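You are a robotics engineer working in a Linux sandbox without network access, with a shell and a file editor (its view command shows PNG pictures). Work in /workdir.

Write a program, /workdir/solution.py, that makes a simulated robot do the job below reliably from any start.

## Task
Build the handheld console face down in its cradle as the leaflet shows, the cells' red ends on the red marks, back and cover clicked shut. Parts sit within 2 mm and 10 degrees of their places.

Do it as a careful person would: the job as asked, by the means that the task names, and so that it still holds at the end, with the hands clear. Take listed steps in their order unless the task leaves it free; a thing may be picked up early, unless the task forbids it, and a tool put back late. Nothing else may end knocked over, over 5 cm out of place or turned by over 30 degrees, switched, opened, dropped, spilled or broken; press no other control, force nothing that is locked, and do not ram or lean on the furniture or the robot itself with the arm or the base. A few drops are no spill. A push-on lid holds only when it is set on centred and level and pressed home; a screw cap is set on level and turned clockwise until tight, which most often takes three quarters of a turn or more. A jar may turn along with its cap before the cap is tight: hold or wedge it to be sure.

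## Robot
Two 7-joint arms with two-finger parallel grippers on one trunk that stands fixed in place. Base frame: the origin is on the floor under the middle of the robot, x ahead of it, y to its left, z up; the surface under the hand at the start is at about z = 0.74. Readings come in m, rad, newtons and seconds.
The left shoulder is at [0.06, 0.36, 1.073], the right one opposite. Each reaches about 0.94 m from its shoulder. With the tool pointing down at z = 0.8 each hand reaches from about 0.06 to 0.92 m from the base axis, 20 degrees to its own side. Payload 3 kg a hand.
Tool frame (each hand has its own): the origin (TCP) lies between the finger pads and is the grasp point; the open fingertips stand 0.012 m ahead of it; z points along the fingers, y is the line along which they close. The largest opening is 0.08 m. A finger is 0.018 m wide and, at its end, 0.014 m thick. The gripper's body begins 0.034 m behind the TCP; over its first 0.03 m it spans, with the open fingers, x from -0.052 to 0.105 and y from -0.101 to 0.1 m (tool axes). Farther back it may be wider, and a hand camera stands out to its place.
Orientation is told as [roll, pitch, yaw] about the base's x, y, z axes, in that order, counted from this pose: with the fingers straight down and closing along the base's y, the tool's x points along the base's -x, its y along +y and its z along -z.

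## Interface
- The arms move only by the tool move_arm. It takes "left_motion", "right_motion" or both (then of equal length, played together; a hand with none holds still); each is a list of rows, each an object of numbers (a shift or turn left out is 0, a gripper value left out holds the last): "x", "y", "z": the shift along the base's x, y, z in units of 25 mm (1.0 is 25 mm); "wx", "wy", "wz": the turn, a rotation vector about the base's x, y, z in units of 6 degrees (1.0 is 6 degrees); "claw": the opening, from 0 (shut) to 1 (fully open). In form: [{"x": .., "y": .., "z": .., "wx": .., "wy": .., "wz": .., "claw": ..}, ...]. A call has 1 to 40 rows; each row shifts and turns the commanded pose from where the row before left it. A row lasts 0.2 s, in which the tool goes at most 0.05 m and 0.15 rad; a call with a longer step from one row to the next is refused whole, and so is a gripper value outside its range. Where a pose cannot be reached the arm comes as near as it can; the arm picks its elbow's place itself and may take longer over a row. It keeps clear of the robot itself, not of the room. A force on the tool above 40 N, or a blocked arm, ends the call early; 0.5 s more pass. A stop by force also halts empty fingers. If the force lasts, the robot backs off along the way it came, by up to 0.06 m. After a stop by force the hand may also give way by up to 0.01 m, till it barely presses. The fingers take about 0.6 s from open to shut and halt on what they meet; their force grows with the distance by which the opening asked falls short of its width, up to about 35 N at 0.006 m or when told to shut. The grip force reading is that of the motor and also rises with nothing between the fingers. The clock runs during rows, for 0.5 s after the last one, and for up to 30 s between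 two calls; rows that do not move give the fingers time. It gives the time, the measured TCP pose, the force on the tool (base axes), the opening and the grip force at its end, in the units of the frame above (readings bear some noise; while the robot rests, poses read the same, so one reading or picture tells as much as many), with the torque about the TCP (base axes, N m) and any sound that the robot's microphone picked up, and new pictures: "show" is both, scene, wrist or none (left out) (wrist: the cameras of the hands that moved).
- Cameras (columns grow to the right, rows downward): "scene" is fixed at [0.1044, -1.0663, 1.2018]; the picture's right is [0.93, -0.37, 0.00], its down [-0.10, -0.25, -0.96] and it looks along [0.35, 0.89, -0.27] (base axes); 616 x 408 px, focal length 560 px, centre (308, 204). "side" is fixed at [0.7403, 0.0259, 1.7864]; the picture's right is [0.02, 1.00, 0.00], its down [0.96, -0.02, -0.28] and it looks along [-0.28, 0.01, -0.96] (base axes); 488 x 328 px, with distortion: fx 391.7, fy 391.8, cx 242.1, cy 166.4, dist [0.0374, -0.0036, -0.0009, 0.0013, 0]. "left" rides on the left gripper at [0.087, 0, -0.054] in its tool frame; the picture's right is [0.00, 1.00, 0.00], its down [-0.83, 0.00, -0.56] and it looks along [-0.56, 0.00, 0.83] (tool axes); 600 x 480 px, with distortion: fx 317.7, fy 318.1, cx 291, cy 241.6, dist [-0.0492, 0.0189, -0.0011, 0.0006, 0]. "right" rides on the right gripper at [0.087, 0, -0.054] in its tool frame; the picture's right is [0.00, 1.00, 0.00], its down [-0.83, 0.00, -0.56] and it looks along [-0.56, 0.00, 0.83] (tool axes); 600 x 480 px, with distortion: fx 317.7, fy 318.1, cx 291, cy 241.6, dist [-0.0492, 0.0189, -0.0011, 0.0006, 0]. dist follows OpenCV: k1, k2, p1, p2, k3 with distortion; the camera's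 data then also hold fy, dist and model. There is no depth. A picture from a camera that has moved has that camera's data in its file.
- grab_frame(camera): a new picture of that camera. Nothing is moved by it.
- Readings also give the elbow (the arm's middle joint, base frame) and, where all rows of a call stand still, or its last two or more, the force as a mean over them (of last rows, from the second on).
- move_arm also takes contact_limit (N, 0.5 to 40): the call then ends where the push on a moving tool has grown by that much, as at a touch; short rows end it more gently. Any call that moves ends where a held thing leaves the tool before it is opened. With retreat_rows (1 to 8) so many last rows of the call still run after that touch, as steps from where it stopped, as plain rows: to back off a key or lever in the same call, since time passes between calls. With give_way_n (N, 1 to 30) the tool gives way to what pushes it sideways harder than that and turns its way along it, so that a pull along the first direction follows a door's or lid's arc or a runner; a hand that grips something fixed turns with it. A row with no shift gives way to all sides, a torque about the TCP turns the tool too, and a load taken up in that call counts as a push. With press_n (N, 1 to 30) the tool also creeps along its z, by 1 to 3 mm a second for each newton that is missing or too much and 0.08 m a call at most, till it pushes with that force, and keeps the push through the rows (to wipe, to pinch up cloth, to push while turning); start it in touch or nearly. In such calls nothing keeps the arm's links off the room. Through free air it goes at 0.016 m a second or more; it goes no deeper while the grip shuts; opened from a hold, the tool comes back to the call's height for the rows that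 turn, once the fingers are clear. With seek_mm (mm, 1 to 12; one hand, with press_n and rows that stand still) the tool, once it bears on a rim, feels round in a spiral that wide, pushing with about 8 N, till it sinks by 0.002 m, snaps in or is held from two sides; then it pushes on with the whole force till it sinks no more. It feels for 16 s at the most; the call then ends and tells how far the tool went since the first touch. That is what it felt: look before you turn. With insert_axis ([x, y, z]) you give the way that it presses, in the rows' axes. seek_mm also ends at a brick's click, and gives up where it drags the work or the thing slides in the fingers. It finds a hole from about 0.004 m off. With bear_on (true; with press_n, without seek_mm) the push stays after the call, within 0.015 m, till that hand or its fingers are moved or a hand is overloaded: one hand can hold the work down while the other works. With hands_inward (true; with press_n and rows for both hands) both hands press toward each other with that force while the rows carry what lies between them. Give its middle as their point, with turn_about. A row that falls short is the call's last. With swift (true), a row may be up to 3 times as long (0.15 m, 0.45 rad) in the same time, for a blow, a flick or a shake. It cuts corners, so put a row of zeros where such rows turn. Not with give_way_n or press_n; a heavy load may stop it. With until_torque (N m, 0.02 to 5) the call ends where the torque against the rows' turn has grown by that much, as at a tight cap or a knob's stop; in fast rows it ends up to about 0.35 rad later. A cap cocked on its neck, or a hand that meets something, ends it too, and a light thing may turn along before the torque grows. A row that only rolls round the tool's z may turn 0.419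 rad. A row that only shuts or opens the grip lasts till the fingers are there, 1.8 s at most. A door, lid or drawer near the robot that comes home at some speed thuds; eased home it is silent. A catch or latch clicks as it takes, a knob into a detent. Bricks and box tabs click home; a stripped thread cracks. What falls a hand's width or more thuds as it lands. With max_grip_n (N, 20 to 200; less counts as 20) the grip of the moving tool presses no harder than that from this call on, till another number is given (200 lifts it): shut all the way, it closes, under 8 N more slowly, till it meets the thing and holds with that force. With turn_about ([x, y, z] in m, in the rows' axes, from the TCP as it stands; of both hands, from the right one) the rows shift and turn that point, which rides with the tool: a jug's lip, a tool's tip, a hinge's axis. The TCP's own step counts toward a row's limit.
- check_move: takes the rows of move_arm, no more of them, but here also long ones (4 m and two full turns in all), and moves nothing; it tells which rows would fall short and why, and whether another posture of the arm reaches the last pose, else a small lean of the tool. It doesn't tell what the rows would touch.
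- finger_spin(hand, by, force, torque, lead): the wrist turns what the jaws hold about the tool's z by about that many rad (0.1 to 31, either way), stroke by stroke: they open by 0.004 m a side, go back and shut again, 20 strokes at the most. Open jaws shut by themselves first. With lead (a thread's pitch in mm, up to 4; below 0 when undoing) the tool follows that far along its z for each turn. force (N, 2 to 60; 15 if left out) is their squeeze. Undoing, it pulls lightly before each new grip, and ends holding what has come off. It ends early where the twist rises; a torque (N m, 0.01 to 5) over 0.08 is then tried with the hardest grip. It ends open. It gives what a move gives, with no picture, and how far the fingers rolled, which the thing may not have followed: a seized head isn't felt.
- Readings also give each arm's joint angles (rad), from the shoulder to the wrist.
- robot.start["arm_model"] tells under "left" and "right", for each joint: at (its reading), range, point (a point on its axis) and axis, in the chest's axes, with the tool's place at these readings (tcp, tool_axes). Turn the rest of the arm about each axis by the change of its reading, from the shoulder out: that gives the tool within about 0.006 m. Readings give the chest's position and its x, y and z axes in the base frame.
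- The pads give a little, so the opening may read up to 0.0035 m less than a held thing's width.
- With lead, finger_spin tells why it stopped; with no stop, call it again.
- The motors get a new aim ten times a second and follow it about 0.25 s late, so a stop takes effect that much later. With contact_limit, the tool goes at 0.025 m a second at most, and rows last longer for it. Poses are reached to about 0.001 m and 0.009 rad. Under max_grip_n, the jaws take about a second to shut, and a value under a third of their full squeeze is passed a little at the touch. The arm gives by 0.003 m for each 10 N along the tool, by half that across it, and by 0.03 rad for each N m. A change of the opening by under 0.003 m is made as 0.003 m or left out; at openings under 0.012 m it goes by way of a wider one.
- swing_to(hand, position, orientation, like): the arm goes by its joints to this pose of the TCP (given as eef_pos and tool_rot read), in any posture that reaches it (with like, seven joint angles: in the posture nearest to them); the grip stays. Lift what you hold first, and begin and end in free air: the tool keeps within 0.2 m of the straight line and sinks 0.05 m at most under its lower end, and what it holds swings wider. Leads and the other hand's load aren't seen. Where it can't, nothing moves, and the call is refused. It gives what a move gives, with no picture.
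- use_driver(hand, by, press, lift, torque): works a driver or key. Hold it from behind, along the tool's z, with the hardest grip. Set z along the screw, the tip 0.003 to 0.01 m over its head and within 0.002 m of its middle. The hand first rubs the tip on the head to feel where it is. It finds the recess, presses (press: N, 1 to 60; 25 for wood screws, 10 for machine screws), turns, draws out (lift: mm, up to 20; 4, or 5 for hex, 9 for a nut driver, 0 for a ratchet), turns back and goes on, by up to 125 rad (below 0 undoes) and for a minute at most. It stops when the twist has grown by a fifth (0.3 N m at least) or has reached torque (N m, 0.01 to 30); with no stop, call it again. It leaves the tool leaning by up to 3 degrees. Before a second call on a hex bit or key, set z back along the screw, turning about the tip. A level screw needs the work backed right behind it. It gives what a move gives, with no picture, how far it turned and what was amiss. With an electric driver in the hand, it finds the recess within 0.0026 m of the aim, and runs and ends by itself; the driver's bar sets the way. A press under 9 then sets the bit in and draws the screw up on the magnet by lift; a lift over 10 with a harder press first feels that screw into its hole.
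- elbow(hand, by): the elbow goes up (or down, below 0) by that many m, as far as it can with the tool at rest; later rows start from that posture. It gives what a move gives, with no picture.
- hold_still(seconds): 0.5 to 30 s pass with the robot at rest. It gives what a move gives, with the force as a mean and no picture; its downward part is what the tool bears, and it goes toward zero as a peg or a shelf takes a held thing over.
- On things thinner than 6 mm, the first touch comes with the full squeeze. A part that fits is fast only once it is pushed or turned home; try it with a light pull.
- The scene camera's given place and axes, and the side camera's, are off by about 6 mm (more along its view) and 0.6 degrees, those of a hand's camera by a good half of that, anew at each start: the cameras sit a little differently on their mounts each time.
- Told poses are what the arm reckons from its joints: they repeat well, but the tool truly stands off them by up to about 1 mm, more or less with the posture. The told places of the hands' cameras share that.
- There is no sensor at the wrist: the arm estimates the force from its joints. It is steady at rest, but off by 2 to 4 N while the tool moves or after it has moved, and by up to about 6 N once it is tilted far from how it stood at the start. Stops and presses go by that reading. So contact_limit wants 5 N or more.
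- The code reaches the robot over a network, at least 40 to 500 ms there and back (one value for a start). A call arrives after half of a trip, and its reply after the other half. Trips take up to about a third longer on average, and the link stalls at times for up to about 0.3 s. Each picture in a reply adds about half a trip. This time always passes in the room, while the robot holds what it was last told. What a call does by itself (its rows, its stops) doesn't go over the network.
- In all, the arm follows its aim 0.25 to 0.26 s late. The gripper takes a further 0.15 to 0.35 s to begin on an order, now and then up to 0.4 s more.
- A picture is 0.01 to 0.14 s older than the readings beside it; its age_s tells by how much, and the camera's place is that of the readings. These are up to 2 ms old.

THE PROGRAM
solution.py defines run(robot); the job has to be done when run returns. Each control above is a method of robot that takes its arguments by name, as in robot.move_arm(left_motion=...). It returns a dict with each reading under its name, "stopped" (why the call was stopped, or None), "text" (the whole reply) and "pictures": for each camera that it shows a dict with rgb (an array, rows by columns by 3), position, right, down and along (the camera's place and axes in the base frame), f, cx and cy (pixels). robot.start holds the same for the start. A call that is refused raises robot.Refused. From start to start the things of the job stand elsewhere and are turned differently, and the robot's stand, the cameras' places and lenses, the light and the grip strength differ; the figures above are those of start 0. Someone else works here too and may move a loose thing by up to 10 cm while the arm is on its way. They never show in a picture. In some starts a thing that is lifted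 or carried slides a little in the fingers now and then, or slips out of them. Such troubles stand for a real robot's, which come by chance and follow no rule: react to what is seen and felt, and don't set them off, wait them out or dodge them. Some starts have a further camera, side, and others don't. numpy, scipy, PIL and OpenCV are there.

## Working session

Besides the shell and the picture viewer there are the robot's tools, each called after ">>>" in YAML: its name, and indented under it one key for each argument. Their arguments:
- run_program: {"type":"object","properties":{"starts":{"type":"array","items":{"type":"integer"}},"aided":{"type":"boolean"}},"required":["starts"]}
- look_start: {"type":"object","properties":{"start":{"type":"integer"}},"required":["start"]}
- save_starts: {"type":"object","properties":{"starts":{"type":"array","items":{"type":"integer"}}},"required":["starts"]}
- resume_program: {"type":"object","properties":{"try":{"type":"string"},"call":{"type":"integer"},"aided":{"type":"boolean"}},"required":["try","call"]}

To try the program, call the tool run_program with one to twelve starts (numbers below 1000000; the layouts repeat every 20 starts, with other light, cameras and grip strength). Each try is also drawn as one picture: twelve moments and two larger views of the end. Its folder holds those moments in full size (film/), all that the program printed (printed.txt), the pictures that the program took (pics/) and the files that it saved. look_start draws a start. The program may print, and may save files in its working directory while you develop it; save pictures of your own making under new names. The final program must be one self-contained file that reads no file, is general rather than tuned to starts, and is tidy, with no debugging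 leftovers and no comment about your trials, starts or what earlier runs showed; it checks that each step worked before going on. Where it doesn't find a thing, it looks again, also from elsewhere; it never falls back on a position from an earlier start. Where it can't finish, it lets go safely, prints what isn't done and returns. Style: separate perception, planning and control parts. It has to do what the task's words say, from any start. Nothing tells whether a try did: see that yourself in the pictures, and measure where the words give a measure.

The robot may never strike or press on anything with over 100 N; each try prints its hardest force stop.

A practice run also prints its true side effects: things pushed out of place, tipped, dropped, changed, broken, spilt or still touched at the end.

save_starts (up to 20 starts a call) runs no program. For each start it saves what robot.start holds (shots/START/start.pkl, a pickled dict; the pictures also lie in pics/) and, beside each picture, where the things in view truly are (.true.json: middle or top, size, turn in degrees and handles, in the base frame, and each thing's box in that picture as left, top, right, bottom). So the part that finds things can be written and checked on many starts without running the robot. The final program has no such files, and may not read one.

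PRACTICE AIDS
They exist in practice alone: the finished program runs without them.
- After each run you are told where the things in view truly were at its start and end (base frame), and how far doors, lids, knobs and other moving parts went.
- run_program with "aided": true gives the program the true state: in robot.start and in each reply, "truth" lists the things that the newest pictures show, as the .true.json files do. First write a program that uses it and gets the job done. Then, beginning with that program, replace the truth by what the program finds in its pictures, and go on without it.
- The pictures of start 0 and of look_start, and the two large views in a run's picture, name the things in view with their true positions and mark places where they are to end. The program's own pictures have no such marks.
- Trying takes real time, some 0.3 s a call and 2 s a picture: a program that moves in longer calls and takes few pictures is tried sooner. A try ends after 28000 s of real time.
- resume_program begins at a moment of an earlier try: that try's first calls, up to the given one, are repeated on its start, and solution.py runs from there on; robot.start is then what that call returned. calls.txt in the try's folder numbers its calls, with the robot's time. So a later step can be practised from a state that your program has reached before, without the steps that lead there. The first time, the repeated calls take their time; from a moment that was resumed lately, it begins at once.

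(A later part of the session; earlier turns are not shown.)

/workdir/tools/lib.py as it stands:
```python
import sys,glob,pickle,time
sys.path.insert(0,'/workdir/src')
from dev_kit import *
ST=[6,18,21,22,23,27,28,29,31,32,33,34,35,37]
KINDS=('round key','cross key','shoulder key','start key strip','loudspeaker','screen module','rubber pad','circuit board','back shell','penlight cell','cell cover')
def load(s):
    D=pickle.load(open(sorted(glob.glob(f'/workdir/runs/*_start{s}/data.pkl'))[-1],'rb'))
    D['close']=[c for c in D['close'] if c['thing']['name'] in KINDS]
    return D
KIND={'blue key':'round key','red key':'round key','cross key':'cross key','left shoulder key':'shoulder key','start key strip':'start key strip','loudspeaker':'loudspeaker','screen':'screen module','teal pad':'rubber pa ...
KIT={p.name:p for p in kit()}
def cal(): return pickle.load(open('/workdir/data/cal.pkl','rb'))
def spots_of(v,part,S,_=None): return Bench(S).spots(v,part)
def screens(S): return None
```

>>> run_program:
  starts: [0,1,2,3,4,6,7,8,9,10,11,12]
  aided: true

```text
start 0: the program ran to its end; ended at 1042 s after 167 calls; force stops 0; side effects: none; picture: runs/017_start0/film.png
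truly, at the start (base frame, m): cross key middle [0.542, 0.172, 0.759], turned 98.0 degrees; round key middle [0.536, 0.009, 0.759], turned 164.0 degrees; round key middle [0.586, -0.245, 0.759], turned -174.0 degrees; start key strip middle [0.465, -0.06, 0.759], turned 94.0 degrees; shoulder key middle [0.534, -0.268, 0.759], turned -109.0 degrees; shoulder key middle [0.616, -0.292, 0.745], turned -167.0 degrees; rubber pad middle [0.622, -0.089, 0.764], turned -90.0 degrees; rubber pad middle [0.622, -0.189, 0.764], turned -90.0 degrees; screen module middle [0.707, -0.099, 0.764], turned -90.0 degrees; loudspeaker middle [0.715, -0.25, 0.758], turned -80.0 degrees; circuit board middle [0.592, 0.321, 0.767], turned -90.0 degrees; back shell middle [0.697, 0.321, 0.765], turned -90.0 degrees; penlight cell middle [0.496, 0.266, 0.766], turned -90.0 degrees; penlight cell middle [0.496, 0.176, 0.766], turned -90.0 degrees; cell cover middle [0.485, 0.432, 0.763], turned 68.0 degrees; front shell middle [0.637, 0.091, 0.77], turned -90.0 degrees
truly, at the end (base frame, m): cross key middle [0.542, 0.172, 0.759], turned 98.0 degrees; round key middle [0.645, 0.153, 0.768], turned -168.0 degrees; round key middle [0.633, 0.137, 0.763], turned -143.0 degrees; start key strip middle [0.465, -0.06, 0.759], turned 94.0 degrees; shoulder key middle [0.534, -0.268, 0.759], turned -109.0 degrees; shoulder key middle [0.616, -0.292, 0.745], turned -167.0 degrees; rubber pad middle [0.622, -0.089, 0.764], turned -90.0 degrees; rubber pad middle [0.622, -0.189, 0.764], turned -90.0 degrees; screen module middle [0.707, -0.099, 0.764], turned -90.0 degrees; loudspeaker middle [0.715, -0.25, 0.758], turned -80.0 degrees; circuit board middle [0.592, 0.321, 0.767], turned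 -90.0 degrees; back shell middle [0.697, 0.321, 0.765], turned -90.0 degrees; penlight cell middle [0.496, 0.266, 0.766], turned -90.0 degrees; penlight cell middle [0.496, 0.176, 0.766], turned -90.0 degrees; cell cover middle [0.485, 0.432, 0.763], turned 68.0 degrees; patch lead middle [0.506, -0.475, 0.743]
1 parts, t 1041.7 setbacks 19

start 1: the program ran to its end; ended at 1457 s after 634 calls; force stops 0; side effects: none; picture: runs/017_start1/film.png
truly, at the start (base frame, m): cross key middle [0.512, -0.396, 0.759], turned -167.0 degrees; round key middle [0.616, -0.04, 0.759], turned 13.0 degrees; round key middle [0.571, -0.392, 0.759], turned 82.0 degrees; start key strip middle [0.607, -0.149, 0.759], turned 141.0 degrees; shoulder key middle [0.599, -0.104, 0.759], turned 80.0 degrees; shoulder key middle [0.57, -0.304, 0.759], turned 51.0 degrees; rubber pad middle [0.672, -0.239, 0.764], turned -90.0 degrees; rubber pad middle [0.672, -0.339, 0.764], turned -90.0 degrees; screen module middle [0.757, -0.249, 0.764], turned -90.0 degrees; loudspeaker middle [0.831, -0.358, 0.744], turned 104.0 degrees; circuit board middle [0.642, 0.171, 0.767], turned -90.0 degrees; back shell middle [0.779, 0.232, 0.765], turned 13.0 degrees; penlight cell middle [0.546, 0.116, 0.766], turned -90.0 degrees; penlight cell middle [0.546, 0.026, 0.766], turned -90.0 degrees; cell cover middle [0.517, 0.274, 0.763], turned -117.0 degrees; handheld project board middle [0.657, -0.059, 0.754], turned -90.0 degrees
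truly, at the end (base frame, m): cross key middle [0.691, -0.113, 0.763], turned 179.0 degrees; start key strip middle [0.66, -0.058, 0.763], turned 90.0 degrees; shoulder key middle [0.726, -0.113, 0.768], turned -90.0 degrees; shoulder key middle [0.725, -0.005, 0.768], turned -90.0 degrees; rubber pad middle [0.691, -0.113, 0.77], turned -89.0 degrees; rubber pad middle [0.692, -0.005, 0.77], turned -88.0 degrees; screen module middle [0.695, -0.059, 0.766], turned -90.0 degrees; loudspeaker middle [0.663, -0.004, 0.767], turned -139.0 degrees; circuit board middle [0.687, -0.059, 0.778], turned -90.0 degrees; back shell middle [0.687, -0.059, 0.786], turned -90.0 degrees; penlight cell middle [0.678, -0.059, 0.793], turned 90.0 degrees; penlight cell middle [0.696, -0.059, 0.793], turned -90.0 degrees; cell cover middle [0.687, -0.059, 0.795], turned -90.0 degrees; patch lead middle [0.556, 0.501, 0.743]; patch lead middle [0.555, -0.556, 0.743]; patch lead middle [0.555, 0.433, 0.743]
solution.py:309: RuntimeWarning: invalid value encountered in arccos
  return np.degrees(np.arccos(min(1.0, (likeness - 1) / 2)))
15 parts, t 1456.7 setbacks 4

start 2: the program ran to its end; ended at 758 s after 270 calls; force stops 0; side effects: none; picture: runs/017_start2/film.png
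truly, at the start (base frame, m): cross key middle [0.676, -0.242, 0.745], turned -102.0 degrees; round key middle [0.54, -0.051, 0.745], turned -125.0 degrees; round key middle [0.582, 0.177, 0.759], turned 89.0 degrees; start key strip middle [0.56, -0.185, 0.759], turned -1.0 degrees; shoulder key middle [0.647, 0.107, 0.759], turned -154.0 degrees; shoulder key middle [0.639, -0.188, 0.759], turned -50.0 degrees; rubber pad middle [0.722, -0.039, 0.764], turned -90.0 degrees; rubber pad middle [0.722, -0.139, 0.764], turned -90.0 degrees; screen module middle [0.807, -0.049, 0.764], turned -90.0 degrees; loudspeaker middle [0.859, -0.094, 0.758], turned -139.0 degrees; circuit board middle [0.692, 0.371, 0.767], turned -90.0 degrees; back shell middle [0.825, 0.454, 0.765], turned 81.0 degrees; penlight cell middle [0.596, 0.316, 0.766], turned -90.0 degrees; penlight cell middle [0.596, 0.226, 0.766], turned -90.0 degrees; cell cover middle [0.561, 0.424, 0.763], turned 63.0 degrees; handheld project board middle [0.707, 0.141, 0.754], turned -90.0 degrees
truly, at the end (base frame, m): cross key middle [0.741, 0.086, 0.763], turned -90.0 degrees; round key middle [0.748, 0.203, 0.763], turned -169.0 degrees; round key middle [0.735, 0.187, 0.763], turned 93.0 degrees; start key strip middle [0.71, 0.141, 0.763], turned 90.0 degrees; shoulder key middle [0.776, 0.194, 0.768], turned -92.0 degrees; shoulder key middle [0.775, 0.086, 0.768], turned -90.0 degrees; rubber pad middle [0.722, -0.039, 0.764], turned -90.0 degrees; rubber pad middle [0.722, -0.139, 0.764], turned -90.0 degrees; screen module middle [0.807, -0.049, 0.764], turned -90.0 degrees; loudspeaker middle [0.859, -0.094, 0.758], turned -139.0 degrees; circuit board middle [0.692, 0.371, 0.767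], turned -90.0 degrees; back shell middle [0.825, 0.454, 0.765], turned 81.0 degrees; penlight cell middle [0.596, 0.316, 0.766], turned -90.0 degrees; penlight cell middle [0.596, 0.226, 0.766], turned -90.0 degrees; cell cover middle [0.561, 0.424, 0.763], turned 63.0 degrees; patch lead middle [0.605, -0.425, 0.743]
solution.py:309: RuntimeWarning: invalid value encountered in arccos
  return np.degrees(np.arccos(min(1.0, (likeness - 1) / 2)))
6 parts, t 757.8 setbacks 0

start 3: the program ran to its end; ended at 1408 s after 592 calls; force stops 0; side effects: none; picture: runs/017_start3/film.png
truly, at the start (base frame, m): cross key middle [0.511, 0.033, 0.759], turned -160.0 degrees; round key middle [0.542, -0.067, 0.759], turned 14.0 degrees; start key strip middle [0.392, -0.285, 0.744], turned 85.0 degrees; shoulder key middle [0.391, -0.166, 0.753], turned -171.0 degrees; shoulder key middle [0.455, -0.333, 0.745], turned 0.0 degrees; rubber pad middle [0.572, -0.139, 0.764], turned -90.0 degrees; rubber pad middle [0.572, -0.239, 0.764], turned -90.0 degrees; screen module middle [0.657, -0.149, 0.764], turned -90.0 degrees; loudspeaker middle [0.703, -0.259, 0.758], turned 7.0 degrees; circuit board middle [0.542, 0.271, 0.767], turned -90.0 degrees; back shell middle [0.663, 0.369, 0.765], turned 95.0 degrees; penlight cell middle [0.446, 0.216, 0.766], turned -90.0 degrees; penlight cell middle [0.446, 0.126, 0.766], turned -90.0 degrees; cell cover middle [0.406, 0.385, 0.757], turned 56.0 degrees; phono plug middle [0.548, -0.435, 0.746], turned -90.0 degrees; patch lead middle [0.455, -0.456, 0.743]
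truly, at the end (base frame, m): cross key middle [0.591, -0.014, 0.763], turned -90.0 degrees; shoulder key middle [0.626, 0.095, 0.768], turned -90.0 degrees; rubber pad middle [0.591, -0.014, 0.77], turned -90.0 degrees; rubber pad middle [0.592, 0.095, 0.77], turned -88.0 degrees; screen module middle [0.595, 0.04, 0.766], turned -90.0 degrees; circuit board middle [0.587, 0.04, 0.778], turned -90.0 degrees; back shell middle [0.587, 0.041, 0.786], turned -90.0 degrees; penlight cell middle [0.596, 0.041, 0.793], turned -90.0 degrees; penlight cell middle [0.578, 0.041, 0.793], turned 90.0 degrees; cell cover middle [0.587, 0.041, 0.795], turned 90.0 degrees; patch lead middle [0.455, -0.525, 0.743]; patch lead middle [0.455, 0.533, 0.743]; patch lead middle [0.455, -0.456, 0.743]; patch lead middle [0.456, 0.601, 0.743]; monitor plug middle [0.551, -0.505, 0.746], turned -90.0 degrees; power plug middle [0.549, 0.512, 0.746], turned -90.0 degrees
solution.py:309: RuntimeWarning: invalid value encountered in arccos
  return np.degrees(np.arccos(min(1.0, (likeness - 1) / 2)))
15 parts, t 1408.1 setbacks 2

start 4: the program ran to its end; ended at 1066 s after 332 calls; force stops 0; side effects: none; picture: runs/017_start4/film.png
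truly, at the start (base frame, m): cross key middle [0.462, -0.036, 0.759], turned 87.0 degrees; round key middle [0.544, -0.139, 0.759], turned 67.0 degrees; round key middle [0.499, -0.144, 0.759], turned 165.0 degrees; start key strip middle [0.604, -0.141, 0.759], turned 162.0 degrees; shoulder key middle [0.57, -0.397, 0.745], turned 148.0 degrees; shoulder key middle [0.524, -0.244, 0.759], turned 94.0 degrees; rubber pad middle [0.622, -0.189, 0.764], turned -90.0 degrees; rubber pad middle [0.622, -0.289, 0.764], turned -90.0 degrees; screen module middle [0.707, -0.199, 0.764], turned -90.0 degrees; loudspeaker middle [0.697, -0.355, 0.758], turned 104.0 degrees; circuit board middle [0.592, 0.221, 0.767], turned -90.0 degrees; back shell middle [0.697, 0.221, 0.765], turned -90.0 degrees; penlight cell middle [0.496, 0.166, 0.766], turned -90.0 degrees; penlight cell middle [0.496, 0.076, 0.766], turned -90.0 degrees; cell cover middle [0.588, 0.356, 0.761], turned 166.0 degrees; front shell middle [0.637, -0.009, 0.77], turned -90.0 degrees
truly, at the end (base frame, m): cross key middle [0.64, -0.063, 0.763], turned 89.0 degrees; round key middle [0.648, 0.053, 0.763], turned 80.0 degrees; round key middle [0.635, 0.037, 0.763], turned 168.0 degrees; start key strip middle [0.613, -0.057, 0.771], turned 136.0 degrees; shoulder key middle [0.675, -0.063, 0.768], turned -91.0 degrees; shoulder key middle [0.676, 0.045, 0.768], turned -91.0 degrees; rubber pad middle [0.622, -0.189, 0.764], turned -90.0 degrees; rubber pad middle [0.622, -0.289, 0.764], turned -90.0 degrees; screen module middle [0.707, -0.199, 0.764], turned -90.0 degrees; loudspeaker middle [0.697, -0.355, 0.758], turned 104.0 degrees; circuit board middle [0.592, 0.221, 0.767], turned -90.0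 degrees; back shell middle [0.697, 0.221, 0.765], turned -90.0 degrees; penlight cell middle [0.496, 0.166, 0.766], turned -90.0 degrees; penlight cell middle [0.496, 0.076, 0.766], turned -90.0 degrees; cell cover middle [0.588, 0.357, 0.761], turned 166.0 degrees; patch lead middle [0.505, -0.506, 0.743]
5 parts, t 1065.8 setbacks 4

start 6: the program ran to its end; ended at 1049 s after 169 calls; force stops 0; side effects: none; picture: runs/017_start6/film.png
truly, at the start (base frame, m): cross key middle [0.405, -0.055, 0.759], turned 115.0 degrees; round key middle [0.475, 0.189, 0.759], turned -98.0 degrees; round key middle [0.45, 0.114, 0.759], turned -173.0 degrees; start key strip middle [0.51, 0.026, 0.759], turned 131.0 degrees; shoulder key middle [0.477, -0.186, 0.759], turned -123.0 degrees; shoulder key middle [0.476, -0.289, 0.745], turned -178.0 degrees; rubber pad middle [0.572, -0.089, 0.764], turned -90.0 degrees; rubber pad middle [0.572, -0.189, 0.764], turned -90.0 degrees; screen module middle [0.657, -0.099, 0.764], turned -90.0 degrees; loudspeaker middle [0.736, -0.239, 0.748], turned -104.0 degrees; circuit board middle [0.542, 0.321, 0.767], turned -90.0 degrees; back shell middle [0.647, 0.321, 0.765], turned -90.0 degrees; penlight cell middle [0.446, 0.266, 0.766], turned -90.0 degrees; penlight cell middle [0.446, 0.176, 0.766], turned -90.0 degrees; cell cover middle [0.485, 0.45, 0.763], turned -138.0 degrees; front shell middle [0.587, 0.091, 0.77], turned -90.0 degrees
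truly, at the end (base frame, m): cross key middle [0.405, -0.055, 0.759], turned 115.0 degrees; round key middle [0.596, 0.153, 0.768], turned -138.0 degrees; round key middle [0.584, 0.137, 0.763], turned 180.0 degrees; start key strip middle [0.51, 0.026, 0.759], turned 132.0 degrees; shoulder key middle [0.477, -0.186, 0.759], turned -123.0 degrees; shoulder key middle [0.476, -0.289, 0.745], turned -178.0 degrees; rubber pad middle [0.572, -0.089, 0.764], turned -90.0 degrees; rubber pad middle [0.572, -0.189, 0.764], turned -90.0 degrees; screen module middle [0.657, -0.099, 0.764], turned -90.0 degrees; loudspeaker middle [0.736, -0.239, 0.748], turned -104.0 degrees; circuit board middle [0.542, 0.321, 0.767], turned -90.0 degrees; back shell middle [0.647, 0.321, 0.765], turned -90.0 degrees; penlight cell middle [0.446, 0.266, 0.766], turned -90.0 degrees; penlight cell middle [0.446, 0.176, 0.766], turned -90.0 degrees; cell cover middle [0.485, 0.45, 0.763], turned -137.0 degrees; patch lead middle [0.455, -0.475, 0.743]
1 parts, t 1049.1 setbacks 19

start 7: the program ran to its end; ended at 1247 s after 519 calls; force stops 0; side effects: none; picture: runs/017_start7/film.png
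truly, at the start (base frame, m): cross key middle [0.589, 0.017, 0.759], turned 103.0 degrees; round key middle [0.514, -0.072, 0.759], turned -157.0 degrees; round key middle [0.597, 0.089, 0.759], turned -21.0 degrees; start key strip middle [0.548, -0.384, 0.744], turned -168.0 degrees; shoulder key middle [0.602, -0.124, 0.759], turned 9.0 degrees; shoulder key middle [0.513, -0.332, 0.759], turned 41.0 degrees; rubber pad middle [0.672, -0.189, 0.764], turned -90.0 degrees; rubber pad middle [0.672, -0.289, 0.764], turned -90.0 degrees; screen module middle [0.757, -0.199, 0.764], turned -90.0 degrees; loudspeaker middle [0.765, 0.012, 0.758], turned -77.0 degrees; circuit board middle [0.642, 0.221, 0.767], turned -90.0 degrees; back shell middle [0.775, 0.308, 0.765], turned -7.0 degrees; penlight cell middle [0.546, 0.166, 0.766], turned -90.0 degrees; penlight cell middle [0.546, 0.076, 0.766], turned -90.0 degrees; cell cover middle [0.515, 0.251, 0.763], turned -148.0 degrees; front shell middle [0.687, -0.009, 0.77], turned -90.0 degrees
truly, at the end (base frame, m): cross key middle [0.691, -0.063, 0.763], turned 90.0 degrees; start key strip middle [0.66, -0.009, 0.763], turned -91.0 degrees; shoulder key middle [0.726, -0.063, 0.768], turned -90.0 degrees; shoulder key middle [0.726, 0.045, 0.768], turned -90.0 degrees; rubber pad middle [0.691, -0.063, 0.77], turned -89.0 degrees; rubber pad middle [0.692, 0.045, 0.77], turned -89.0 degrees; screen module middle [0.696, -0.009, 0.766], turned -90.0 degrees; loudspeaker middle [0.663, 0.046, 0.767], turned -76.0 degrees; circuit board middle [0.687, -0.009, 0.778], turned -90.0 degrees; back shell middle [0.687, -0.009, 0.786], turned -90.0 degrees; penlight cell middle [0.678, -0.009, 0.793], turned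 90.0 degrees; penlight cell middle [0.696, -0.009, 0.793], turned -90.0 degrees; cell cover middle [0.687, -0.009, 0.795], turned -90.0 degrees; patch lead middle [0.555, -0.506, 0.743]; patch lead middle [0.555, -0.575, 0.743]; phono plug middle [0.648, -0.485, 0.746], turned -90.0 degrees
15 parts, t 1247.4 setbacks 0

start 8: the program ran to its end; ended at 1446 s after 539 calls; force stops 1, the hardest at 40 N; side effects: none; picture: runs/017_start8/film.png
truly, at the start (base frame, m): cross key middle [0.443, -0.073, 0.751], turned -87.0 degrees; round key middle [0.565, 0.132, 0.759], turned -105.0 degrees; round key middle [0.528, -0.02, 0.759], turned 158.0 degrees; start key strip middle [0.48, -0.331, 0.744], turned -41.0 degrees; shoulder key middle [0.428, 0.137, 0.745], turned -82.0 degrees; shoulder key middle [0.585, -0.18, 0.759], turned -172.0 degrees; rubber pad middle [0.622, -0.139, 0.764], turned -90.0 degrees; rubber pad middle [0.622, -0.239, 0.764], turned -90.0 degrees; screen module middle [0.707, -0.149, 0.764], turned -90.0 degrees; loudspeaker middle [0.72, -0.296, 0.758], turned 81.0 degrees; circuit board middle [0.592, 0.271, 0.767], turned -90.0 degrees; back shell middle [0.706, 0.362, 0.765], turned 104.0 degrees; penlight cell middle [0.496, 0.216, 0.766], turned -90.0 degrees; penlight cell middle [0.496, 0.126, 0.766], turned -90.0 degrees; cell cover middle [0.579, 0.41, 0.759], turned -7.0 degrees; front shell middle [0.637, 0.041, 0.77], turned -90.0 degrees
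truly, at the end (base frame, m): cross key middle [0.641, -0.013, 0.763], turned -90.0 degrees; shoulder key middle [0.676, 0.096, 0.768], turned -90.0 degrees; rubber pad middle [0.641, -0.013, 0.77], turned -90.0 degrees; rubber pad middle [0.641, 0.095, 0.77], turned -88.0 degrees; screen module middle [0.645, 0.041, 0.766], turned -90.0 degrees; loudspeaker middle [0.612, 0.096, 0.767], turned 105.0 degrees; circuit board middle [0.637, 0.041, 0.778], turned -90.0 degrees; back shell middle [0.637, 0.041, 0.786], turned -90.0 degrees; penlight cell middle [0.646, 0.041, 0.793], turned -90.0 degrees; penlight cell middle [0.628, 0.041, 0.793], turned 91.0 degrees; cell cover middle [0.579, 0.411, 0.759], turned -6.0 degrees; patch lead middle [0.505, 0.533, 0.743]; patch lead middle [0.506, -0.525, 0.743]; patch lead middle [0.505, -0.456, 0.743]; patch lead middle [0.506, 0.601, 0.743]; power plug middle [0.599, 0.512, 0.746], turned -90.0 degrees
14 parts, t 1446.2 setbacks 21

start 9: the program ran to its end; ended at 1774 s after 460 calls; force stops 0; side effects: none; picture: runs/017_start9/film.png
truly, at the start (base frame, m): cross key middle [0.407, 0.037, 0.759], turned 176.0 degrees; round key middle [0.451, -0.032, 0.759], turned -23.0 degrees; round key middle [0.405, 0.202, 0.759], turned -35.0 degrees; start key strip middle [0.517, -0.158, 0.759], turned -104.0 degrees; shoulder key middle [0.395, -0.245, 0.754], turned 168.0 degrees; shoulder key middle [0.465, 0.047, 0.759], turned -137.0 degrees; rubber pad middle [0.572, -0.089, 0.764], turned -90.0 degrees; rubber pad middle [0.572, -0.189, 0.764], turned -90.0 degrees; screen module middle [0.657, -0.099, 0.764], turned -90.0 degrees; loudspeaker middle [0.69, -0.236, 0.758],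 turned 96.0 degrees; circuit board middle [0.542, 0.321, 0.767], turned -90.0 degrees; back shell middle [0.647, 0.321, 0.765], turned -90.0 degrees; penlight cell middle [0.446, 0.266, 0.766], turned -90.0 degrees; penlight cell middle [0.446, 0.176, 0.766], turned -90.0 degrees; cell cover middle [0.45, 0.348, 0.763], turned 136.0 degrees; phono plug middle [0.548, -0.385, 0.746], turned -90.0 degrees
truly, at the end (base frame, m): cross key middle [0.592, 0.037, 0.763], turned -179.0 degrees; round key middle [0.584, 0.137, 0.763], turned -103.0 degrees; start key strip middle [0.56, 0.091, 0.763], turned -89.0 degrees; shoulder key middle [0.626, 0.037, 0.768], turned -90.0 degrees; shoulder key middle [0.625, 0.145, 0.768], turned -89.0 degrees; rubber pad middle [0.591, 0.038, 0.772], turned -88.0 degrees; rubber pad middle [0.59, 0.145, 0.77], turned -88.0 degrees; screen module middle [0.595, 0.091, 0.766], turned -89.0 degrees; loudspeaker middle [0.562, 0.146, 0.767], turned 124.0 degrees; circuit board middle [0.542, 0.321, 0.767], turned -90.0 degrees; back shell middle [0.647, 0.321, 0.765], turned -90.0 degrees; penlight cell middle [0.446, 0.266, 0.766], turned -90.0 degrees; penlight cell middle [0.446, 0.176, 0.766], turned -90.0 degrees; cell cover middle [0.45, 0.348, 0.763], turned 136.0 degrees; patch lead middle [0.455, -0.475, 0.743]; patch lead middle [0.455, 0.583, 0.743]
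solution.py:309: RuntimeWarning: invalid value encountered in arccos
  return np.degrees(np.arccos(min(1.0, (likeness - 1) / 2)))
9 parts, t 1773.9 setbacks 25

start 10: the program ran to its end; ended at 1232 s after 533 calls; force stops 0; side effects: none; picture: runs/017_start10/film.png
truly, at the start (base frame, m): cross key middle [0.475, -0.257, 0.759], turned -127.0 degrees; round key middle [0.417, 0.038, 0.759], turned 170.0 degrees; round key middle [0.49, 0.038, 0.759], turned -70.0 degrees; start key strip middle [0.516, -0.028, 0.759], turned -124.0 degrees; shoulder key middle [0.558, -0.297, 0.745], turned -3.0 degrees; shoulder key middle [0.394, -0.064, 0.744], turned 89.0 degrees; rubber pad middle [0.572, -0.089, 0.764], turned -90.0 degrees; rubber pad middle [0.572, -0.189, 0.764], turned -90.0 degrees; screen module middle [0.657, -0.099, 0.764], turned -90.0 degrees; loudspeaker middle [0.707, -0.279, 0.744], turned -9.0 degrees; circuit board middle [0.542, 0.321, 0.767], turned -90.0 degrees; back shell middle [0.647, 0.321, 0.765], turned -90.0 degrees; penlight cell middle [0.446, 0.266, 0.766], turned -90.0 degrees; penlight cell middle [0.446, 0.176, 0.766], turned -90.0 degrees; cell cover middle [0.438, 0.394, 0.763], turned 83.0 degrees; front shell middle [0.587, 0.091, 0.77], turned -90.0 degrees
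truly, at the end (base frame, m): cross key middle [0.591, 0.036, 0.763], turned -90.0 degrees; start key strip middle [0.56, 0.091, 0.763], turned -90.0 degrees; shoulder key middle [0.626, 0.145, 0.768], turned -90.0 degrees; shoulder key middle [0.626, 0.037, 0.768], turned -90.0 degrees; rubber pad middle [0.592, 0.037, 0.77], turned -89.0 degrees; rubber pad middle [0.591, 0.145, 0.77], turned -88.0 degrees; screen module middle [0.595, 0.09, 0.766], turned -90.0 degrees; loudspeaker middle [0.562, 0.145, 0.767], turned 36.0 degrees; circuit board middle [0.587, 0.09, 0.778], turned -90.0 degrees; back shell middle [0.587, 0.091, 0.786], turned -90.0 degrees; penlight cell middle [0.578, 0.091, 0.793], turned 90.0 degrees; penlight cell middle [0.596, 0.091, 0.793], turned -90.0 degrees; cell cover middle [0.587, 0.091, 0.795], turned 90.0 degrees; patch lead middle [0.455, -0.475, 0.743]; patch lead middle [0.455, 0.583, 0.743]; patch lead middle [0.455, -0.406, 0.743]
15 parts, t 1231.5 setbacks 1

start 11: the program ran to its end; ended at 1395 s after 542 calls; force stops 0; side effects: pocket cell1 on the floor; picture: runs/017_start11/film.png
truly, at the start (base frame, m): cross key middle [0.577, -0.154, 0.759], turned -109.0 degrees; round key middle [0.65, -0.151, 0.759], turned 29.0 degrees; round key middle [0.565, -0.097, 0.759], turned 14.0 degrees; start key strip middle [0.547, -0.343, 0.744], turned -90.0 degrees; shoulder key middle [0.565, 0.034, 0.759], turned -104.0 degrees; shoulder key middle [0.664, -0.321, 0.759], turned 37.0 degrees; rubber pad middle [0.722, -0.239, 0.764], turned -90.0 degrees; rubber pad middle [0.722, -0.339, 0.764], turned -90.0 degrees; screen module middle [0.807, -0.249, 0.764], turned -90.0 degrees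; loudspeaker middle [0.773, -0.184, 0.758], turned -65.0 degrees; circuit board middle [0.692, 0.171, 0.767], turned -90.0 degrees; back shell middle [0.825, 0.233, 0.765], turned 158.0 degrees; penlight cell middle [0.596, 0.116, 0.766], turned -90.0 degrees; penlight cell middle [0.596, 0.026, 0.766], turned -90.0 degrees; cell cover middle [0.54, 0.206, 0.759], turned 115.0 degrees; patch lead middle [0.605, -0.556, 0.743]
truly, at the end (base frame, m): cross key middle [0.741, -0.116, 0.771], turned -90.0 degrees; round key middle [0.749, 0.0, 0.764], turned 38.0 degrees; round key middle [0.735, -0.016, 0.765], turned 10.0 degrees; shoulder key middle [0.776, -0.116, 0.776], turned -90.0 degrees; shoulder key middle [0.776, -0.008, 0.769], turned -90.0 degrees; rubber pad middle [0.741, -0.115, 0.778], turned -89.0 degrees; rubber pad middle [0.742, -0.008, 0.772], turned -90.0 degrees; screen module middle [0.746, -0.061, 0.771], turned -91.0 degrees; loudspeaker middle [0.713, -0.007, 0.769], turned -46.0 degrees; circuit board middle [0.738, -0.061, 0.783], turned -91.0 degrees; back shell middle [0.737, -0.061, 0.79], turned -90.0 degrees; penlight cell middle [0.729, -0.06, 0.798], turned 88.0 degrees; penlight cell middle [0.868, -0.198, 0.007], turned 154.0 degrees; cell cover middle [0.54, 0.206, 0.759], turned 115.0 degrees; patch lead middle [0.606, 0.501, 0.743]; patch lead middle [0.605, -0.556, 0.743]
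solution.py:309: RuntimeWarning: invalid value encountered in arccos
  return np.degrees(np.arccos(min(1.0, (likeness - 1) / 2)))
12 parts, t 1395.2 setbacks 2

start 12: the program ran to its end; ended at 1773 s after 623 calls; force stops 0; side effects: none; picture: runs/017_start12/film.png
truly, at the start (base frame, m): cross key middle [0.488, -0.009, 0.745], turned -169.0 degrees; round key middle [0.601, -0.365, 0.759], turned 101.0 degrees; round key middle [0.576, -0.146, 0.759], turned 144.0 degrees; start key strip middle [0.587, -0.067, 0.759], turned -133.0 degrees; shoulder key middle [0.564, -0.334, 0.759], turned -173.0 degrees; shoulder key middle [0.479, -0.36, 0.744], turned 94.0 degrees; rubber pad middle [0.672, -0.189, 0.764], turned -90.0 degrees; rubber pad middle [0.672, -0.289, 0.764], turned -90.0 degrees; screen module middle [0.757, -0.199, 0.764], turned -90.0 degrees; loudspeaker middle [0.718, -0.395, 0.744], turned -20.0 degrees; circuit board middle [0.642, 0.221, 0.767], turned -90.0 degrees; back shell middle [0.755, 0.22, 0.765], turned -90.0 degrees; penlight cell middle [0.546, 0.166, 0.766], turned -90.0 degrees; penlight cell middle [0.546, 0.076, 0.766], turned -90.0 degrees; cell cover middle [0.488, 0.163, 0.759], turned 161.0 degrees; front shell middle [0.687, -0.009, 0.77], turned -90.0 degrees
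truly, at the end (base frame, m): cross key middle [0.691, -0.063, 0.763], turned 90.0 degrees; round key middle [0.699, 0.053, 0.763], turned 123.0 degrees; start key strip middle [0.66, -0.009, 0.763], turned -90.0 degrees; shoulder key middle [0.726, 0.045, 0.768], turned -90.0 degrees; shoulder key middle [0.726, -0.063, 0.768], turned -90.0 degrees; rubber pad middle [0.691, -0.062, 0.77], turned -90.0 degrees; rubber pad middle [0.692, 0.045, 0.77], turned -89.0 degrees; screen module middle [0.695, -0.008, 0.766], turned -90.0 degrees; loudspeaker middle [0.663, 0.047, 0.767], turned 22.0 degrees; circuit board middle [0.687, -0.008, 0.778], turned -90.0 degrees; back shell middle [0.687, -0.009, 0.786], turned -90.0 degrees; penlight cell middle [0.679, -0.009, 0.793], turned 90.0 degrees; penlight cell middle [0.696, -0.009, 0.793], turned -89.0 degrees; cell cover middle [0.687, -0.009, 0.795], turned 90.0 degrees; patch lead middle [0.555, -0.506, 0.743]; patch lead middle [0.555, 0.483, 0.743]
15 parts, t 1772.5 setbacks 5
```

```bash
cd /workdir; cat tools/lg.py; for s in 0 6; do echo == $s; sed -n '/RED KEY/,$p' runs/017_start$s/log.txt | head -22 | cut -c1-200; done; echo == 2;  sed -n '/LOUDSPEAKER/,$p' runs/017_start2/log.txt | head -40 | cut -c1-200
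```

```text
# lg.py RUNGLOB [from part]: short form of the logs
import sys,glob,re
for d in sorted(glob.glob('/workdir/runs/'+sys.argv[1]+'*')):
    print('==',d.split('/')[-1]); cur=''; on=len(sys.argv)<3
    for l in open(d+'/log.txt'):
        t,s=l[:7].strip(),l[7:].strip()
        if s.isupper() and not s.startswith(('SETB','CHECK')):
            if cur and on: print(cur)
            on=on or s.startswith(sys.argv[2].upper()); cur=t+' '+s[:9]+':'; continue
        n=[float(x) for x in re.findall(r'-?\d+\.?\d*',s)]
        if s.startswith('seen'):
            if n[3]>4 or n[5]<0.42: cur+=' seen(%.0f,%.0f,%.0f t%.0f s%.2f w%.1f)'%(*n[:4],n[5],n[6])
        elif s.startswith('plan'): w=s.split(); cur+=' '+w[1][:4]+w[2][0].upper()+' '+w[8]+' d'+w[12]+(' NOBOX' if 'nobox' in s else ' tight' if 'tight' in s else '')
        elif s.startswith('CHECK'): cur+=' CHECK(%.1f,%.1f,%.1f|%.0f,%.0f,%.0f|%.2f)'%tuple(n[:7])
        elif s.startswith('hover'):
            if max(map(abs,n[:3]))>0.45 or max(map(abs,n[3:6]))>2.5 or n[6]<0.25: cur+=' HOVER'+str(n[:7])
        elif s.startswith('lifted'):
            if max(map(abs,n[:2]))>0.45 or abs(n[2])>1.2 or max(map(abs,n[3:6]))>2.5 or n[6]<0.25: cur+=' LIFT'+str(n[:7])
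        elif s.startswith('refined'):
            if max(map(abs,n[:3]))>1.5 or n[6]<0.35: cur+=' REF'+str(n[:7])
        elif s.startswith('shell'):
            if max(map(abs,n[:3]))>1.5 or n[6]<0.25: cur+=' SHELL'+str(n[:7])
        elif s.startswith('settle'):
            if n[0]>12: cur+=' settle%d(%.1f,%.1f,%.1f)'%tuple(n[:4])
        elif s.startswith(('gripped','down','touch ','then','left off','right shell','left shell')): pass
        elif s.startswith('>>'): cur+=' >>'+re.sub(r'; the commanded.*?(\||$)','',s[2:]).replace('the force on the tool changed by as much as was asked','contact')[:110]
        else: cur+=' ['+s[:150]+']'
    print(cur)
== 0
 194.7 RED KEY
 205.1   seen right [-101.1  -81.7   -6.1] tilt 0 doubt 0.17 sup 0.65 worth 4.08 n3 TRUE [-0.3 -0.5 -0.6] tilt 0
 210.7   plan SEAT left w 13 open 22 lean 0>0 yaw -113>-90 drop 8.5 tcp [ 0.   0.  19.8]  
 216.0    shell [ 0.08  0.19  0.42 -0.03  0.1   0.32] 0.25
 220.6    refined [ 0.07 -0.2   0.01  0.    0.   -0.  ] 0.67
 223.4    settle 0 [-0.42 -0.37  0.09] [ 0.05 -0.02  0.25]
 225.5    gripped 11.9 of 13.0 19.2
 228.1    lifted [-0.    0.08 -0.29 -0.1   0.17  0.  ] 0.51 11.9
 231.2    hover [ 0.1  -0.07  0.02 -0.02 -0.28  0.  ] 0.41 11.9 entry 8.5 drop 8.4
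 238.8    settle 6 [-0.13  0.07  0.19] [ 0.03  0.08 -0.02]
 238.8    down [-0.11  0.06  8.72  0.03  0.08 -0.02] [ 1.2  0.3 -0.9]
 252.0   CHECK [0.02 0.13 0.02] [ 4.1 -1.9  0. ] 0.05 TRUE [-2.9 -0.6  4.3] tilt 41
 252.0   NOT SEATED
 261.7   seen left [11.7 62.6  4. ] tilt 39 doubt 0.93 sup 0.60 worth 3.24 n3 TRUE [-0.5 -0.8 -0.5] tilt 41
 261.7   SETBACK no grasp was found
 302.5   seen left [11.9 62.6  4.2] tilt 41 doubt 0.80 sup 0.59 worth 3.20 n3 TRUE [-0.6 -0.8 -0.7] tilt 41
 302.5   SETBACK no grasp was found
 344.8   seen left [11.8 62.6  4.1] tilt 39 doubt 0.92 sup 0.60 worth 3.18 n3 TRUE [-0.5 -0.8 -0.7] tilt 41
 344.8   SETBACK no grasp was found
 385.7   seen left [11.6 63.   4.2] tilt 39 doubt 0.80 sup 0.57 worth 3.00 n3 TRUE [-0.4 -1.  -0.7] tilt 41
 385.7   SETBACK no grasp was found
 427.0   seen left [11.7 62.5  3.9] tilt 39 doubt 0.86 sup 0.60 worth 3.27 n3 TRUE [-0.5 -0.7 -0.5] tilt 41
== 6
 185.6 RED KEY
 196.7   seen right [-112.1   97.8   -6.1] tilt 0 doubt 0.12 sup 0.66 worth 4.13 n3 TRUE [ 0.3 -0.2  0.1] tilt 0
 196.7   plan SEAT right w 13 open 22 lean 0>0 yaw 172>127 drop 8.5 tcp [ 0.   0.  19.8]  
 203.2    shell [ 0.03 -0.11  0.22 -0.12 -0.13  0.24] 0.23
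 207.8    refined [0.04 0.21 0.   0.   0.   0.  ] 0.66
 217.5    settle 4 [ 0.18  0.39 -0.1 ] [-0.07 -0.11 -0.19]
 219.6    gripped 12.0 of 13.0 17.0
 222.2    lifted [ 0.01  0.05 -0.6   0.14 -0.23 -0.  ] 0.42 12.0
 225.5    hover [ 0.09 -0.43  0.04  2.07  0.12  0.01] 0.39 12.0 entry 9.2 drop 9.2
 229.4    settle 3 [-0.16  0.12  0.1 ] [ 0.14  0.11 -0.29]
 229.4    down [-0.12  0.07  9.28  0.14  0.11 -0.29] [-1.4 -0.2 -0.3]
 242.1   CHECK [-0.01  0.6   0.03] [ 3.9 -2.   0. ] 0.11 TRUE [-1.8 -0.3  5. ] tilt 29
 242.1   NOT SEATED
 253.1   seen right [11.1 62.7  3.5] tilt 29 doubt 0.61 sup 0.66 worth 3.33 n3 TRUE [0.3 0.  0.1] tilt 29
 253.1   SETBACK no grasp was found
 295.1   seen right [11.  62.9  3.4] tilt 28 doubt 0.58 sup 0.65 worth 3.27 n3 TRUE [ 0.4 -0.2  0.2] tilt 29
 295.1   SETBACK no grasp was found
 337.0   seen right [ 9.7 63.8  2.2] tilt 23 doubt 0.59 sup 0.56 worth 2.70 n3 TRUE [ 0.8 -0.7  1.2] tilt 29
 337.0   SETBACK no grasp was found
 379.1   seen right [11. 63.  3.] tilt 29 doubt 0.63 sup 0.66 worth 3.38 n3 TRUE [ 0.3 -0.3  0.6] tilt 29
 379.1   SETBACK no grasp was found
 421.0   seen right [11.2 62.9  3.2] tilt 29 doubt 0.63 sup 0.64 worth 3.23 n3 TRUE [ 0.2 -0.2  0.4] tilt 29
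== 2
 496.2 LOUDSPEAKER
 503.8   lost from sight at [ 123.69 -233.81   -0.4 ]
 515.4   seen left [-141.2  102.6    2.2] tilt 0 doubt 1.26 sup 0.13 worth -4.08 n3 TRUE [ 264.1 -338.1   -7.9] tilt 0
 528.9   seen left [-43.6 184.5   0.6] tilt 57 doubt 0.98 sup 0.13 worth -2.15 n3 TRUE [ 166.2 -416.7   -4.5] tilt 0
 536.5   nothing at [-231.9   301.06  -14.4 ]
 566.6   lost from sight at [ 123.28 -233.98   -0.4 ]
 581.8   seen right [-134.4  189.3   59.1] tilt 90 doubt 1.25 sup 0.13 worth -2.36 n5 TRUE [ 253.3 -424.8  -60.8] tilt 0
 588.7   nothing at [-235.46  245.93  -14.4 ]
 596.3    UNWIND [-2.44, 0.897, 2.077, 2.662, -0.833, 1.185, 0.251]
 601.8    to [0.059, -0.504, -0.473, 2.724, -0.288, 0.894, -0.182] [-0.4  -0.1  -0.2  -0.11 -0.11  0.11]
 620.2   seen left [-42.7 183.4   5.1] tilt 180 doubt 0.98 sup 0.10 worth -2.45 n5 TRUE [ 165.6 -418.9   -2.8] tilt 0
 653.1   lost from sight at [ 124.27 -234.57   -0.4 ]
 664.2   seen right [-134.3  188.8   58. ] tilt 90 doubt 1.26 sup 0.14 worth -2.16 n5 TRUE [ 253.2 -424.3  -59.7] tilt 0
 689.1   seen right [-140.4   82.3   13.7] tilt 180 doubt 1.26 sup 0.09 worth -4.02 n6 TRUE [ 263.3 -317.7  -11.4] tilt 0
 721.9   seen left [-42.8 181.2   9.7] tilt 143 doubt 1.01 sup 0.13 worth -2.60 n6 TRUE [ 168.  -417.3   -8.1] tilt 0
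 752.3 GAVE UP
```

```bash
cd /workdir && echo == 11;  sed -n '/BACK SHELL/,$p' runs/017_start11/log.txt | head -70 | cut -c1-200
```

```text
== 11
 884.5 BACK SHELL
 896.1   seen left [ 87.7 291.9  -6.4] tilt 0 doubt 0.08 sup 0.57 worth 5.50 n3 TRUE [0.2 0.  0.5] tilt 0
 896.1   plan SEAT left w 58 open 67 lean 5>5 yaw -112>-0 drop 0.0 tcp [-0.8  0.  25.7]  
 904.2    shell [-0.08  0.38  0.09  0.02 -0.1  -0.37] 0.54
 910.6    refined [-0.01 -0.02 -0.04  0.   -0.03  0.08] 0.44
 913.9    settle 0 [-0.01 -0.08  0.06] [-0.2   0.11 -0.16]
 915.7    gripped 58.1 of 58.0 17.2
 918.2    lifted [ 0.08  0.02 -0.14 -0.16 -0.05 -0.12] 0.45 58.1
 924.7    hover [0.15 0.06 0.04 0.05 0.27 0.03] 0.47 58.1 entry 8.6 drop 1.2
 938.2    settle 11 [-0.37 -0.12  0.39] [ 0.13  0.18 -0.28]
 940.2    down [-0.19 -0.18  1.    0.13  0.18 -0.28] [ 1.6 -0.9  2. ]
 955.8   CHECK [-0.32 -0.26  1.09] [ 0.1 -0.1 -0.5] 0.55 TRUE [ 0.1 -0.2  1.8] tilt 0
 963.0      >> stopped in row 7 (left hand): the force on the tool changed by as much as was asked; the commanded pose now lies on the row's line, as far along as the tool got
 965.6    pressed 12 [ 1.69 -1.86  0.1 ] [-3.2  0.4 10.9]
 968.2      >> heard: snap
 968.2    pressed 24 [ 1.79 -1.76 -1.3 ] [-11.9   5.4  23.7]
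 982.0   CHECK [-0.55 -0.05  0.08] [ 0.1 -0.1 -0.1] 0.55 TRUE [0.1 0.8 0.8] tilt 0
 982.0 NEAR CELL
 993.0   seen left [-140.4  174.3   -1.5] tilt 0 doubt 0.34 sup 0.53 worth 3.81 n3 TRUE [-0.6  0.5  0.7] tilt 7
 997.8   plan SEAT right w 50 open 59 lean 0>0 yaw 180>-0 drop 5.1 tcp [ 0.   0.  17.7]  
1003.5    shell [ 0.12  0.19 -0.45  0.02 -0.03  0.  ] 0.41
1011.4    refined [-0.51  0.24  0.01  0.   -0.    0.41] 0.48
1014.2    settle 0 [-0.17  0.28  0.27] [-0.17 -0.12  0.09]
1016.2    gripped 49.5 of 50.0 16.9
1018.8    lifted [ 0.03  0.31 -0.83  0.11 -0.18  0.06] 0.68 49.5
1028.6    hover [ 0.43  0.05  0.17 -0.14 -0.38 -0.55] 0.55 49.5 entry 6.2 drop 6.2
1040.9    settle 10 [-0.19  0.33  0.32] [ 0.39 -0.04 -0.04]
1040.9    down [-0.2   0.21  6.51  0.39 -0.04 -0.04] [1.6 0.8 1.7]
1054.2   CHECK [-0.08  0.04  6.17] [ 0.4 -0.2  0.4] 0.09 TRUE [ 2.1  1.8 13. ] tilt 11
1054.2   NOT SEATED
1059.5   nothing at [-8.89  0.18 32.68]
1068.0   seen right [-140.8   84.7   -0.7] tilt 0 doubt 0.33 sup 0.51 worth 3.98 n3 TRUE [-0.1  0.1  0. ] tilt 8
1068.0   plan SEAT right w 50 open 59 lean 0>0 yaw -180>-0 drop 5.1 tcp [ 0.   0.  17.7]  
1073.0    shell [-0.02 -0.21 -0.01  0.02  0.02 -0.09] 0.11
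1080.5    refined [ 0.13 -0.24  0.01  0.    0.   -0.1 ] 0.47
1083.2    settle 0 [ 0.43  0.22 -0.27] [ 0.   -0.11 -0.03]
1085.3    gripped 49.5 of 50.0 16.9
1087.7    lifted [ 0.02  0.37 -0.03 -0.17 -0.14  0.21] 0.68 49.5
1096.7      >> heard: snap
1097.5    SHORT right [726.8 -57.6 821.3] [-0.76  1.77  7.1  -0.13 -0.61 -0.1 ] -69 [0.449, 0.88, -0.03, 1.388, 0.019, 0.869, 0.419]
1107.1    SHORT right [596.2  25.8 783.9] [-0.43 -0.2  -6.67  0.06 -0.38  0.05] 100 [0.138, 0.85, 0.534, 1.723, -0.611, 0.731, -2.162]
1107.1   SETBACK the part was lost
1111.7      >> heard: thud
1111.7   nothing at [-141.04   84.33    0.83]
1127.7   seen left [-40.6 471.7 -22.4] tilt 28 doubt 1.26 sup 0.19 worth -1.96 n3 TRUE [  29.4 -473.9   54.5] tilt 79
1132.3   nothing at [-228.79  312.69  -10.43]
1145.5   seen right [  73.2 -187.7  -17.8] tilt 0 doubt 0.96 sup 0.15 worth 0.87 n3 TRUE [-81.1 186.6  49.1] tilt 79
1156.4   nothing at [ 76.88 263.49   3.57]
1187.7   nothing at [-141.04   84.33    0.83]
1207.9   seen left [-40.6 471.8 -22.2] tilt 29 doubt 1.27 sup 0.16 worth -2.15 n5 TRUE [  29.3 -473.7   54.4] tilt 79
1230.2   seen right [  68.1 -188.4  -16. ] tilt 0 doubt 0.98 sup 0.02 worth 0.32 n5 TRUE [-76.  187.2  47.3] tilt 79
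1238.0   nothing at [44.86 41.17  3.57]
1245.6   nothing at [-57.98 509.92 -10.43]
1280.3   nothing at [-141.04   84.33    0.83]
1306.8   seen left [-40.1 473.3 -24.2] tilt 27 doubt 1.26 sup 0.12 worth -2.47 n6 TRUE [  28.8 -474.7   56.2] tilt 79
1337.2   seen right [  72.4 -188.3  -17.6] tilt 0 doubt 0.99 sup 0.11 worth 0.60 n6 TRUE [-80.2 187.2  48.9] tilt 79
1344.8   nothing at [45.07 40.7   3.57]
1352.2    UNWIND [-2.588, 0.74, 2.192, 2.684, -0.675, 1.061, 0.129]
1357.3    to [-0.508, -0.457, 0.113, 2.73, 0.059, 0.867, -0.445] [ 0.2  -0.    0.5  -0.29  0.11  0.  ]
1360.2   nothing at [-57.53 510.47 -10.43]
1390.5 GAVE UP
```

```bash
cd /workdir && cat tools/kv.py; ls runs/017_start11 runs/017_start11/film; ls runs/017_start11/pics | wc -l; awk '$1>1018 && $1<1060' runs/017_start11/joints.txt
```

```text
# kv.py RUN tags part [max] [half] [plain]: draws the kept views
from lib import *
def kept(run):
    d=sorted(glob.glob(f'/workdir/runs/{run}' if '_' in run else f'/workdir/runs/*_start{run}'))[-1]
    K=pickle.load(open(d+'/keep.pkl','rb')); return K
def views(k): return [unpack(dict(v,rgb=cv2.imdecode(v['rgb'],1)),v['mount'],v['mat']) for v in k['views']]
def bench_of(k):
    B=Bench(k['bench'][0]); B.seated=[KIT[n] for n in k['bench'][1]]; B.boxes=[Solid(p,h) for p,h in k['bench'][2]]; return B
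if __name__=='__main__':
    K=kept(sys.argv[1]); tags=sys.argv[2].split(','); parts=sys.argv[3].split(','); rng=[float(x) for x in sys.argv[4].split(':')] if len(sys.argv)>4 else [0,1e9]
    half=float(sys.argv[5]) if len(sys.argv)>5 else 0; plain=len(sys.argv)>6; ims=[]
    for k in K:
        if k['tag'] in tags and any(p in k.get('part','') for p in parts) and rng[0]<=k['t']<=rng[1]:
            for v in views(k):
                if 'pose' in k and half>=0:
                    part=KIT[k['part']]; im=draw(v,[] if plain else [(part.shape,k['pose'])],carry(k['pose'],part.middle),half or part.shape.radius*1.15+8,330)
                else: im=draw(v,[],size=440)
                ims.append(label(im,'%s %s %.0f'%(k['tag'],k.get('part',''),k['t'])))
    ims=ims[:16]; grid(ims,min(len(ims),4 if half>=0 else 3),'kv'); print(len(ims))
runs/017_start11:
calls.txt
film
film.png
joints.txt
keep.pkl
log.txt
pics
printed.txt
solution.py
state0.pkl
state1.pkl
state10.pkl
state11.pkl
state12.pkl
state2.pkl
state3.pkl
state4.pkl
state5.pkl
state6.pkl
state7.pkl
state8.pkl
state9.pkl

runs/017_start11/film:
00_0s.png
01_47s.png
02_103s.png
03_146s.png
04_230s.png
05_319s.png
06_496s.png
07_680s.png
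08_840s.png
09_990s.png
10_1218s.png
11_1395s.png
656
1018.8 right 0.284 0.995 0.578 1.433 -0.627 0.904 -2.096 596 116 794 93 0
1027.8 right 0.405 0.902 0.023 1.365 -0.023 0.876 0.435 729 -59 814 -69 0
1028.6 right 0.405 0.902 0.023 1.365 -0.024 0.878 0.435 729 -59 814 -69 0
1029.9 right 0.407 0.909 0.023 1.363 -0.024 0.873 0.435 729 -59 810 -69 0
1031.1 right 0.407 0.909 0.023 1.365 -0.024 0.871 0.435 729 -58 809 -69 0
1032.4 right 0.407 0.909 0.023 1.367 -0.024 0.871 0.436 729 -59 809 -69 0
1033.6 right 0.407 0.908 0.023 1.367 -0.024 0.871 0.435 729 -59 809 -69 0
1034.8 right 0.405 0.904 0.024 1.379 -0.023 0.855 0.433 728 -59 809 -69 0
1036.0 right 0.401 0.909 0.028 1.363 -0.017 0.874 0.429 728 -59 809 -69 1
1037.2 right 0.401 0.909 0.028 1.367 -0.019 0.874 0.429 728 -59 809 -69 1
1038.5 right 0.407 0.906 0.023 1.372 -0.024 0.867 0.435 728 -59 809 -69 0
1039.7 right 0.401 0.908 0.026 1.367 -0.019 0.873 0.431 728 -59 809 -69 1
1040.9 right 0.401 0.904 0.028 1.375 -0.019 0.86 0.429 728 -59 809 -69 1
1041.7 right 0.401 0.904 0.028 1.375 -0.019 0.86 0.429 728 -59 809 -69 1
1043.5 right 0.401 0.908 0.028 1.374 -0.019 0.859 0.429 728 -59 808 -69 0
1045.0 right 0.4 0.871 0.03 1.382 -0.017 0.888 0.429 728 -59 829 -69 1
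1048.7 right 0.162 1.005 0.12 1.122 0.494 1.243 1.072 749 -95 847 -126 34
1050.8 right 0.62 0.824 -0.22 1.405 0.023 0.916 1.504 728 -57 862 -129 8
1054.2 right 0.332 0.75 0.112 1.552 -0.131 0.709 0.15 728 -59 862 -49 8
1059.5 right 0.569 1.072 0.086 0.887 -0.602 1.494 -0.981 721 -19 884 28 34
```

```bash
cd /workdir && OMP_NUM_THREADS=1 python3 tools/kv.py 017_start11 down,check,hover,shell near 1000:1075 -1
```

```text
9
```

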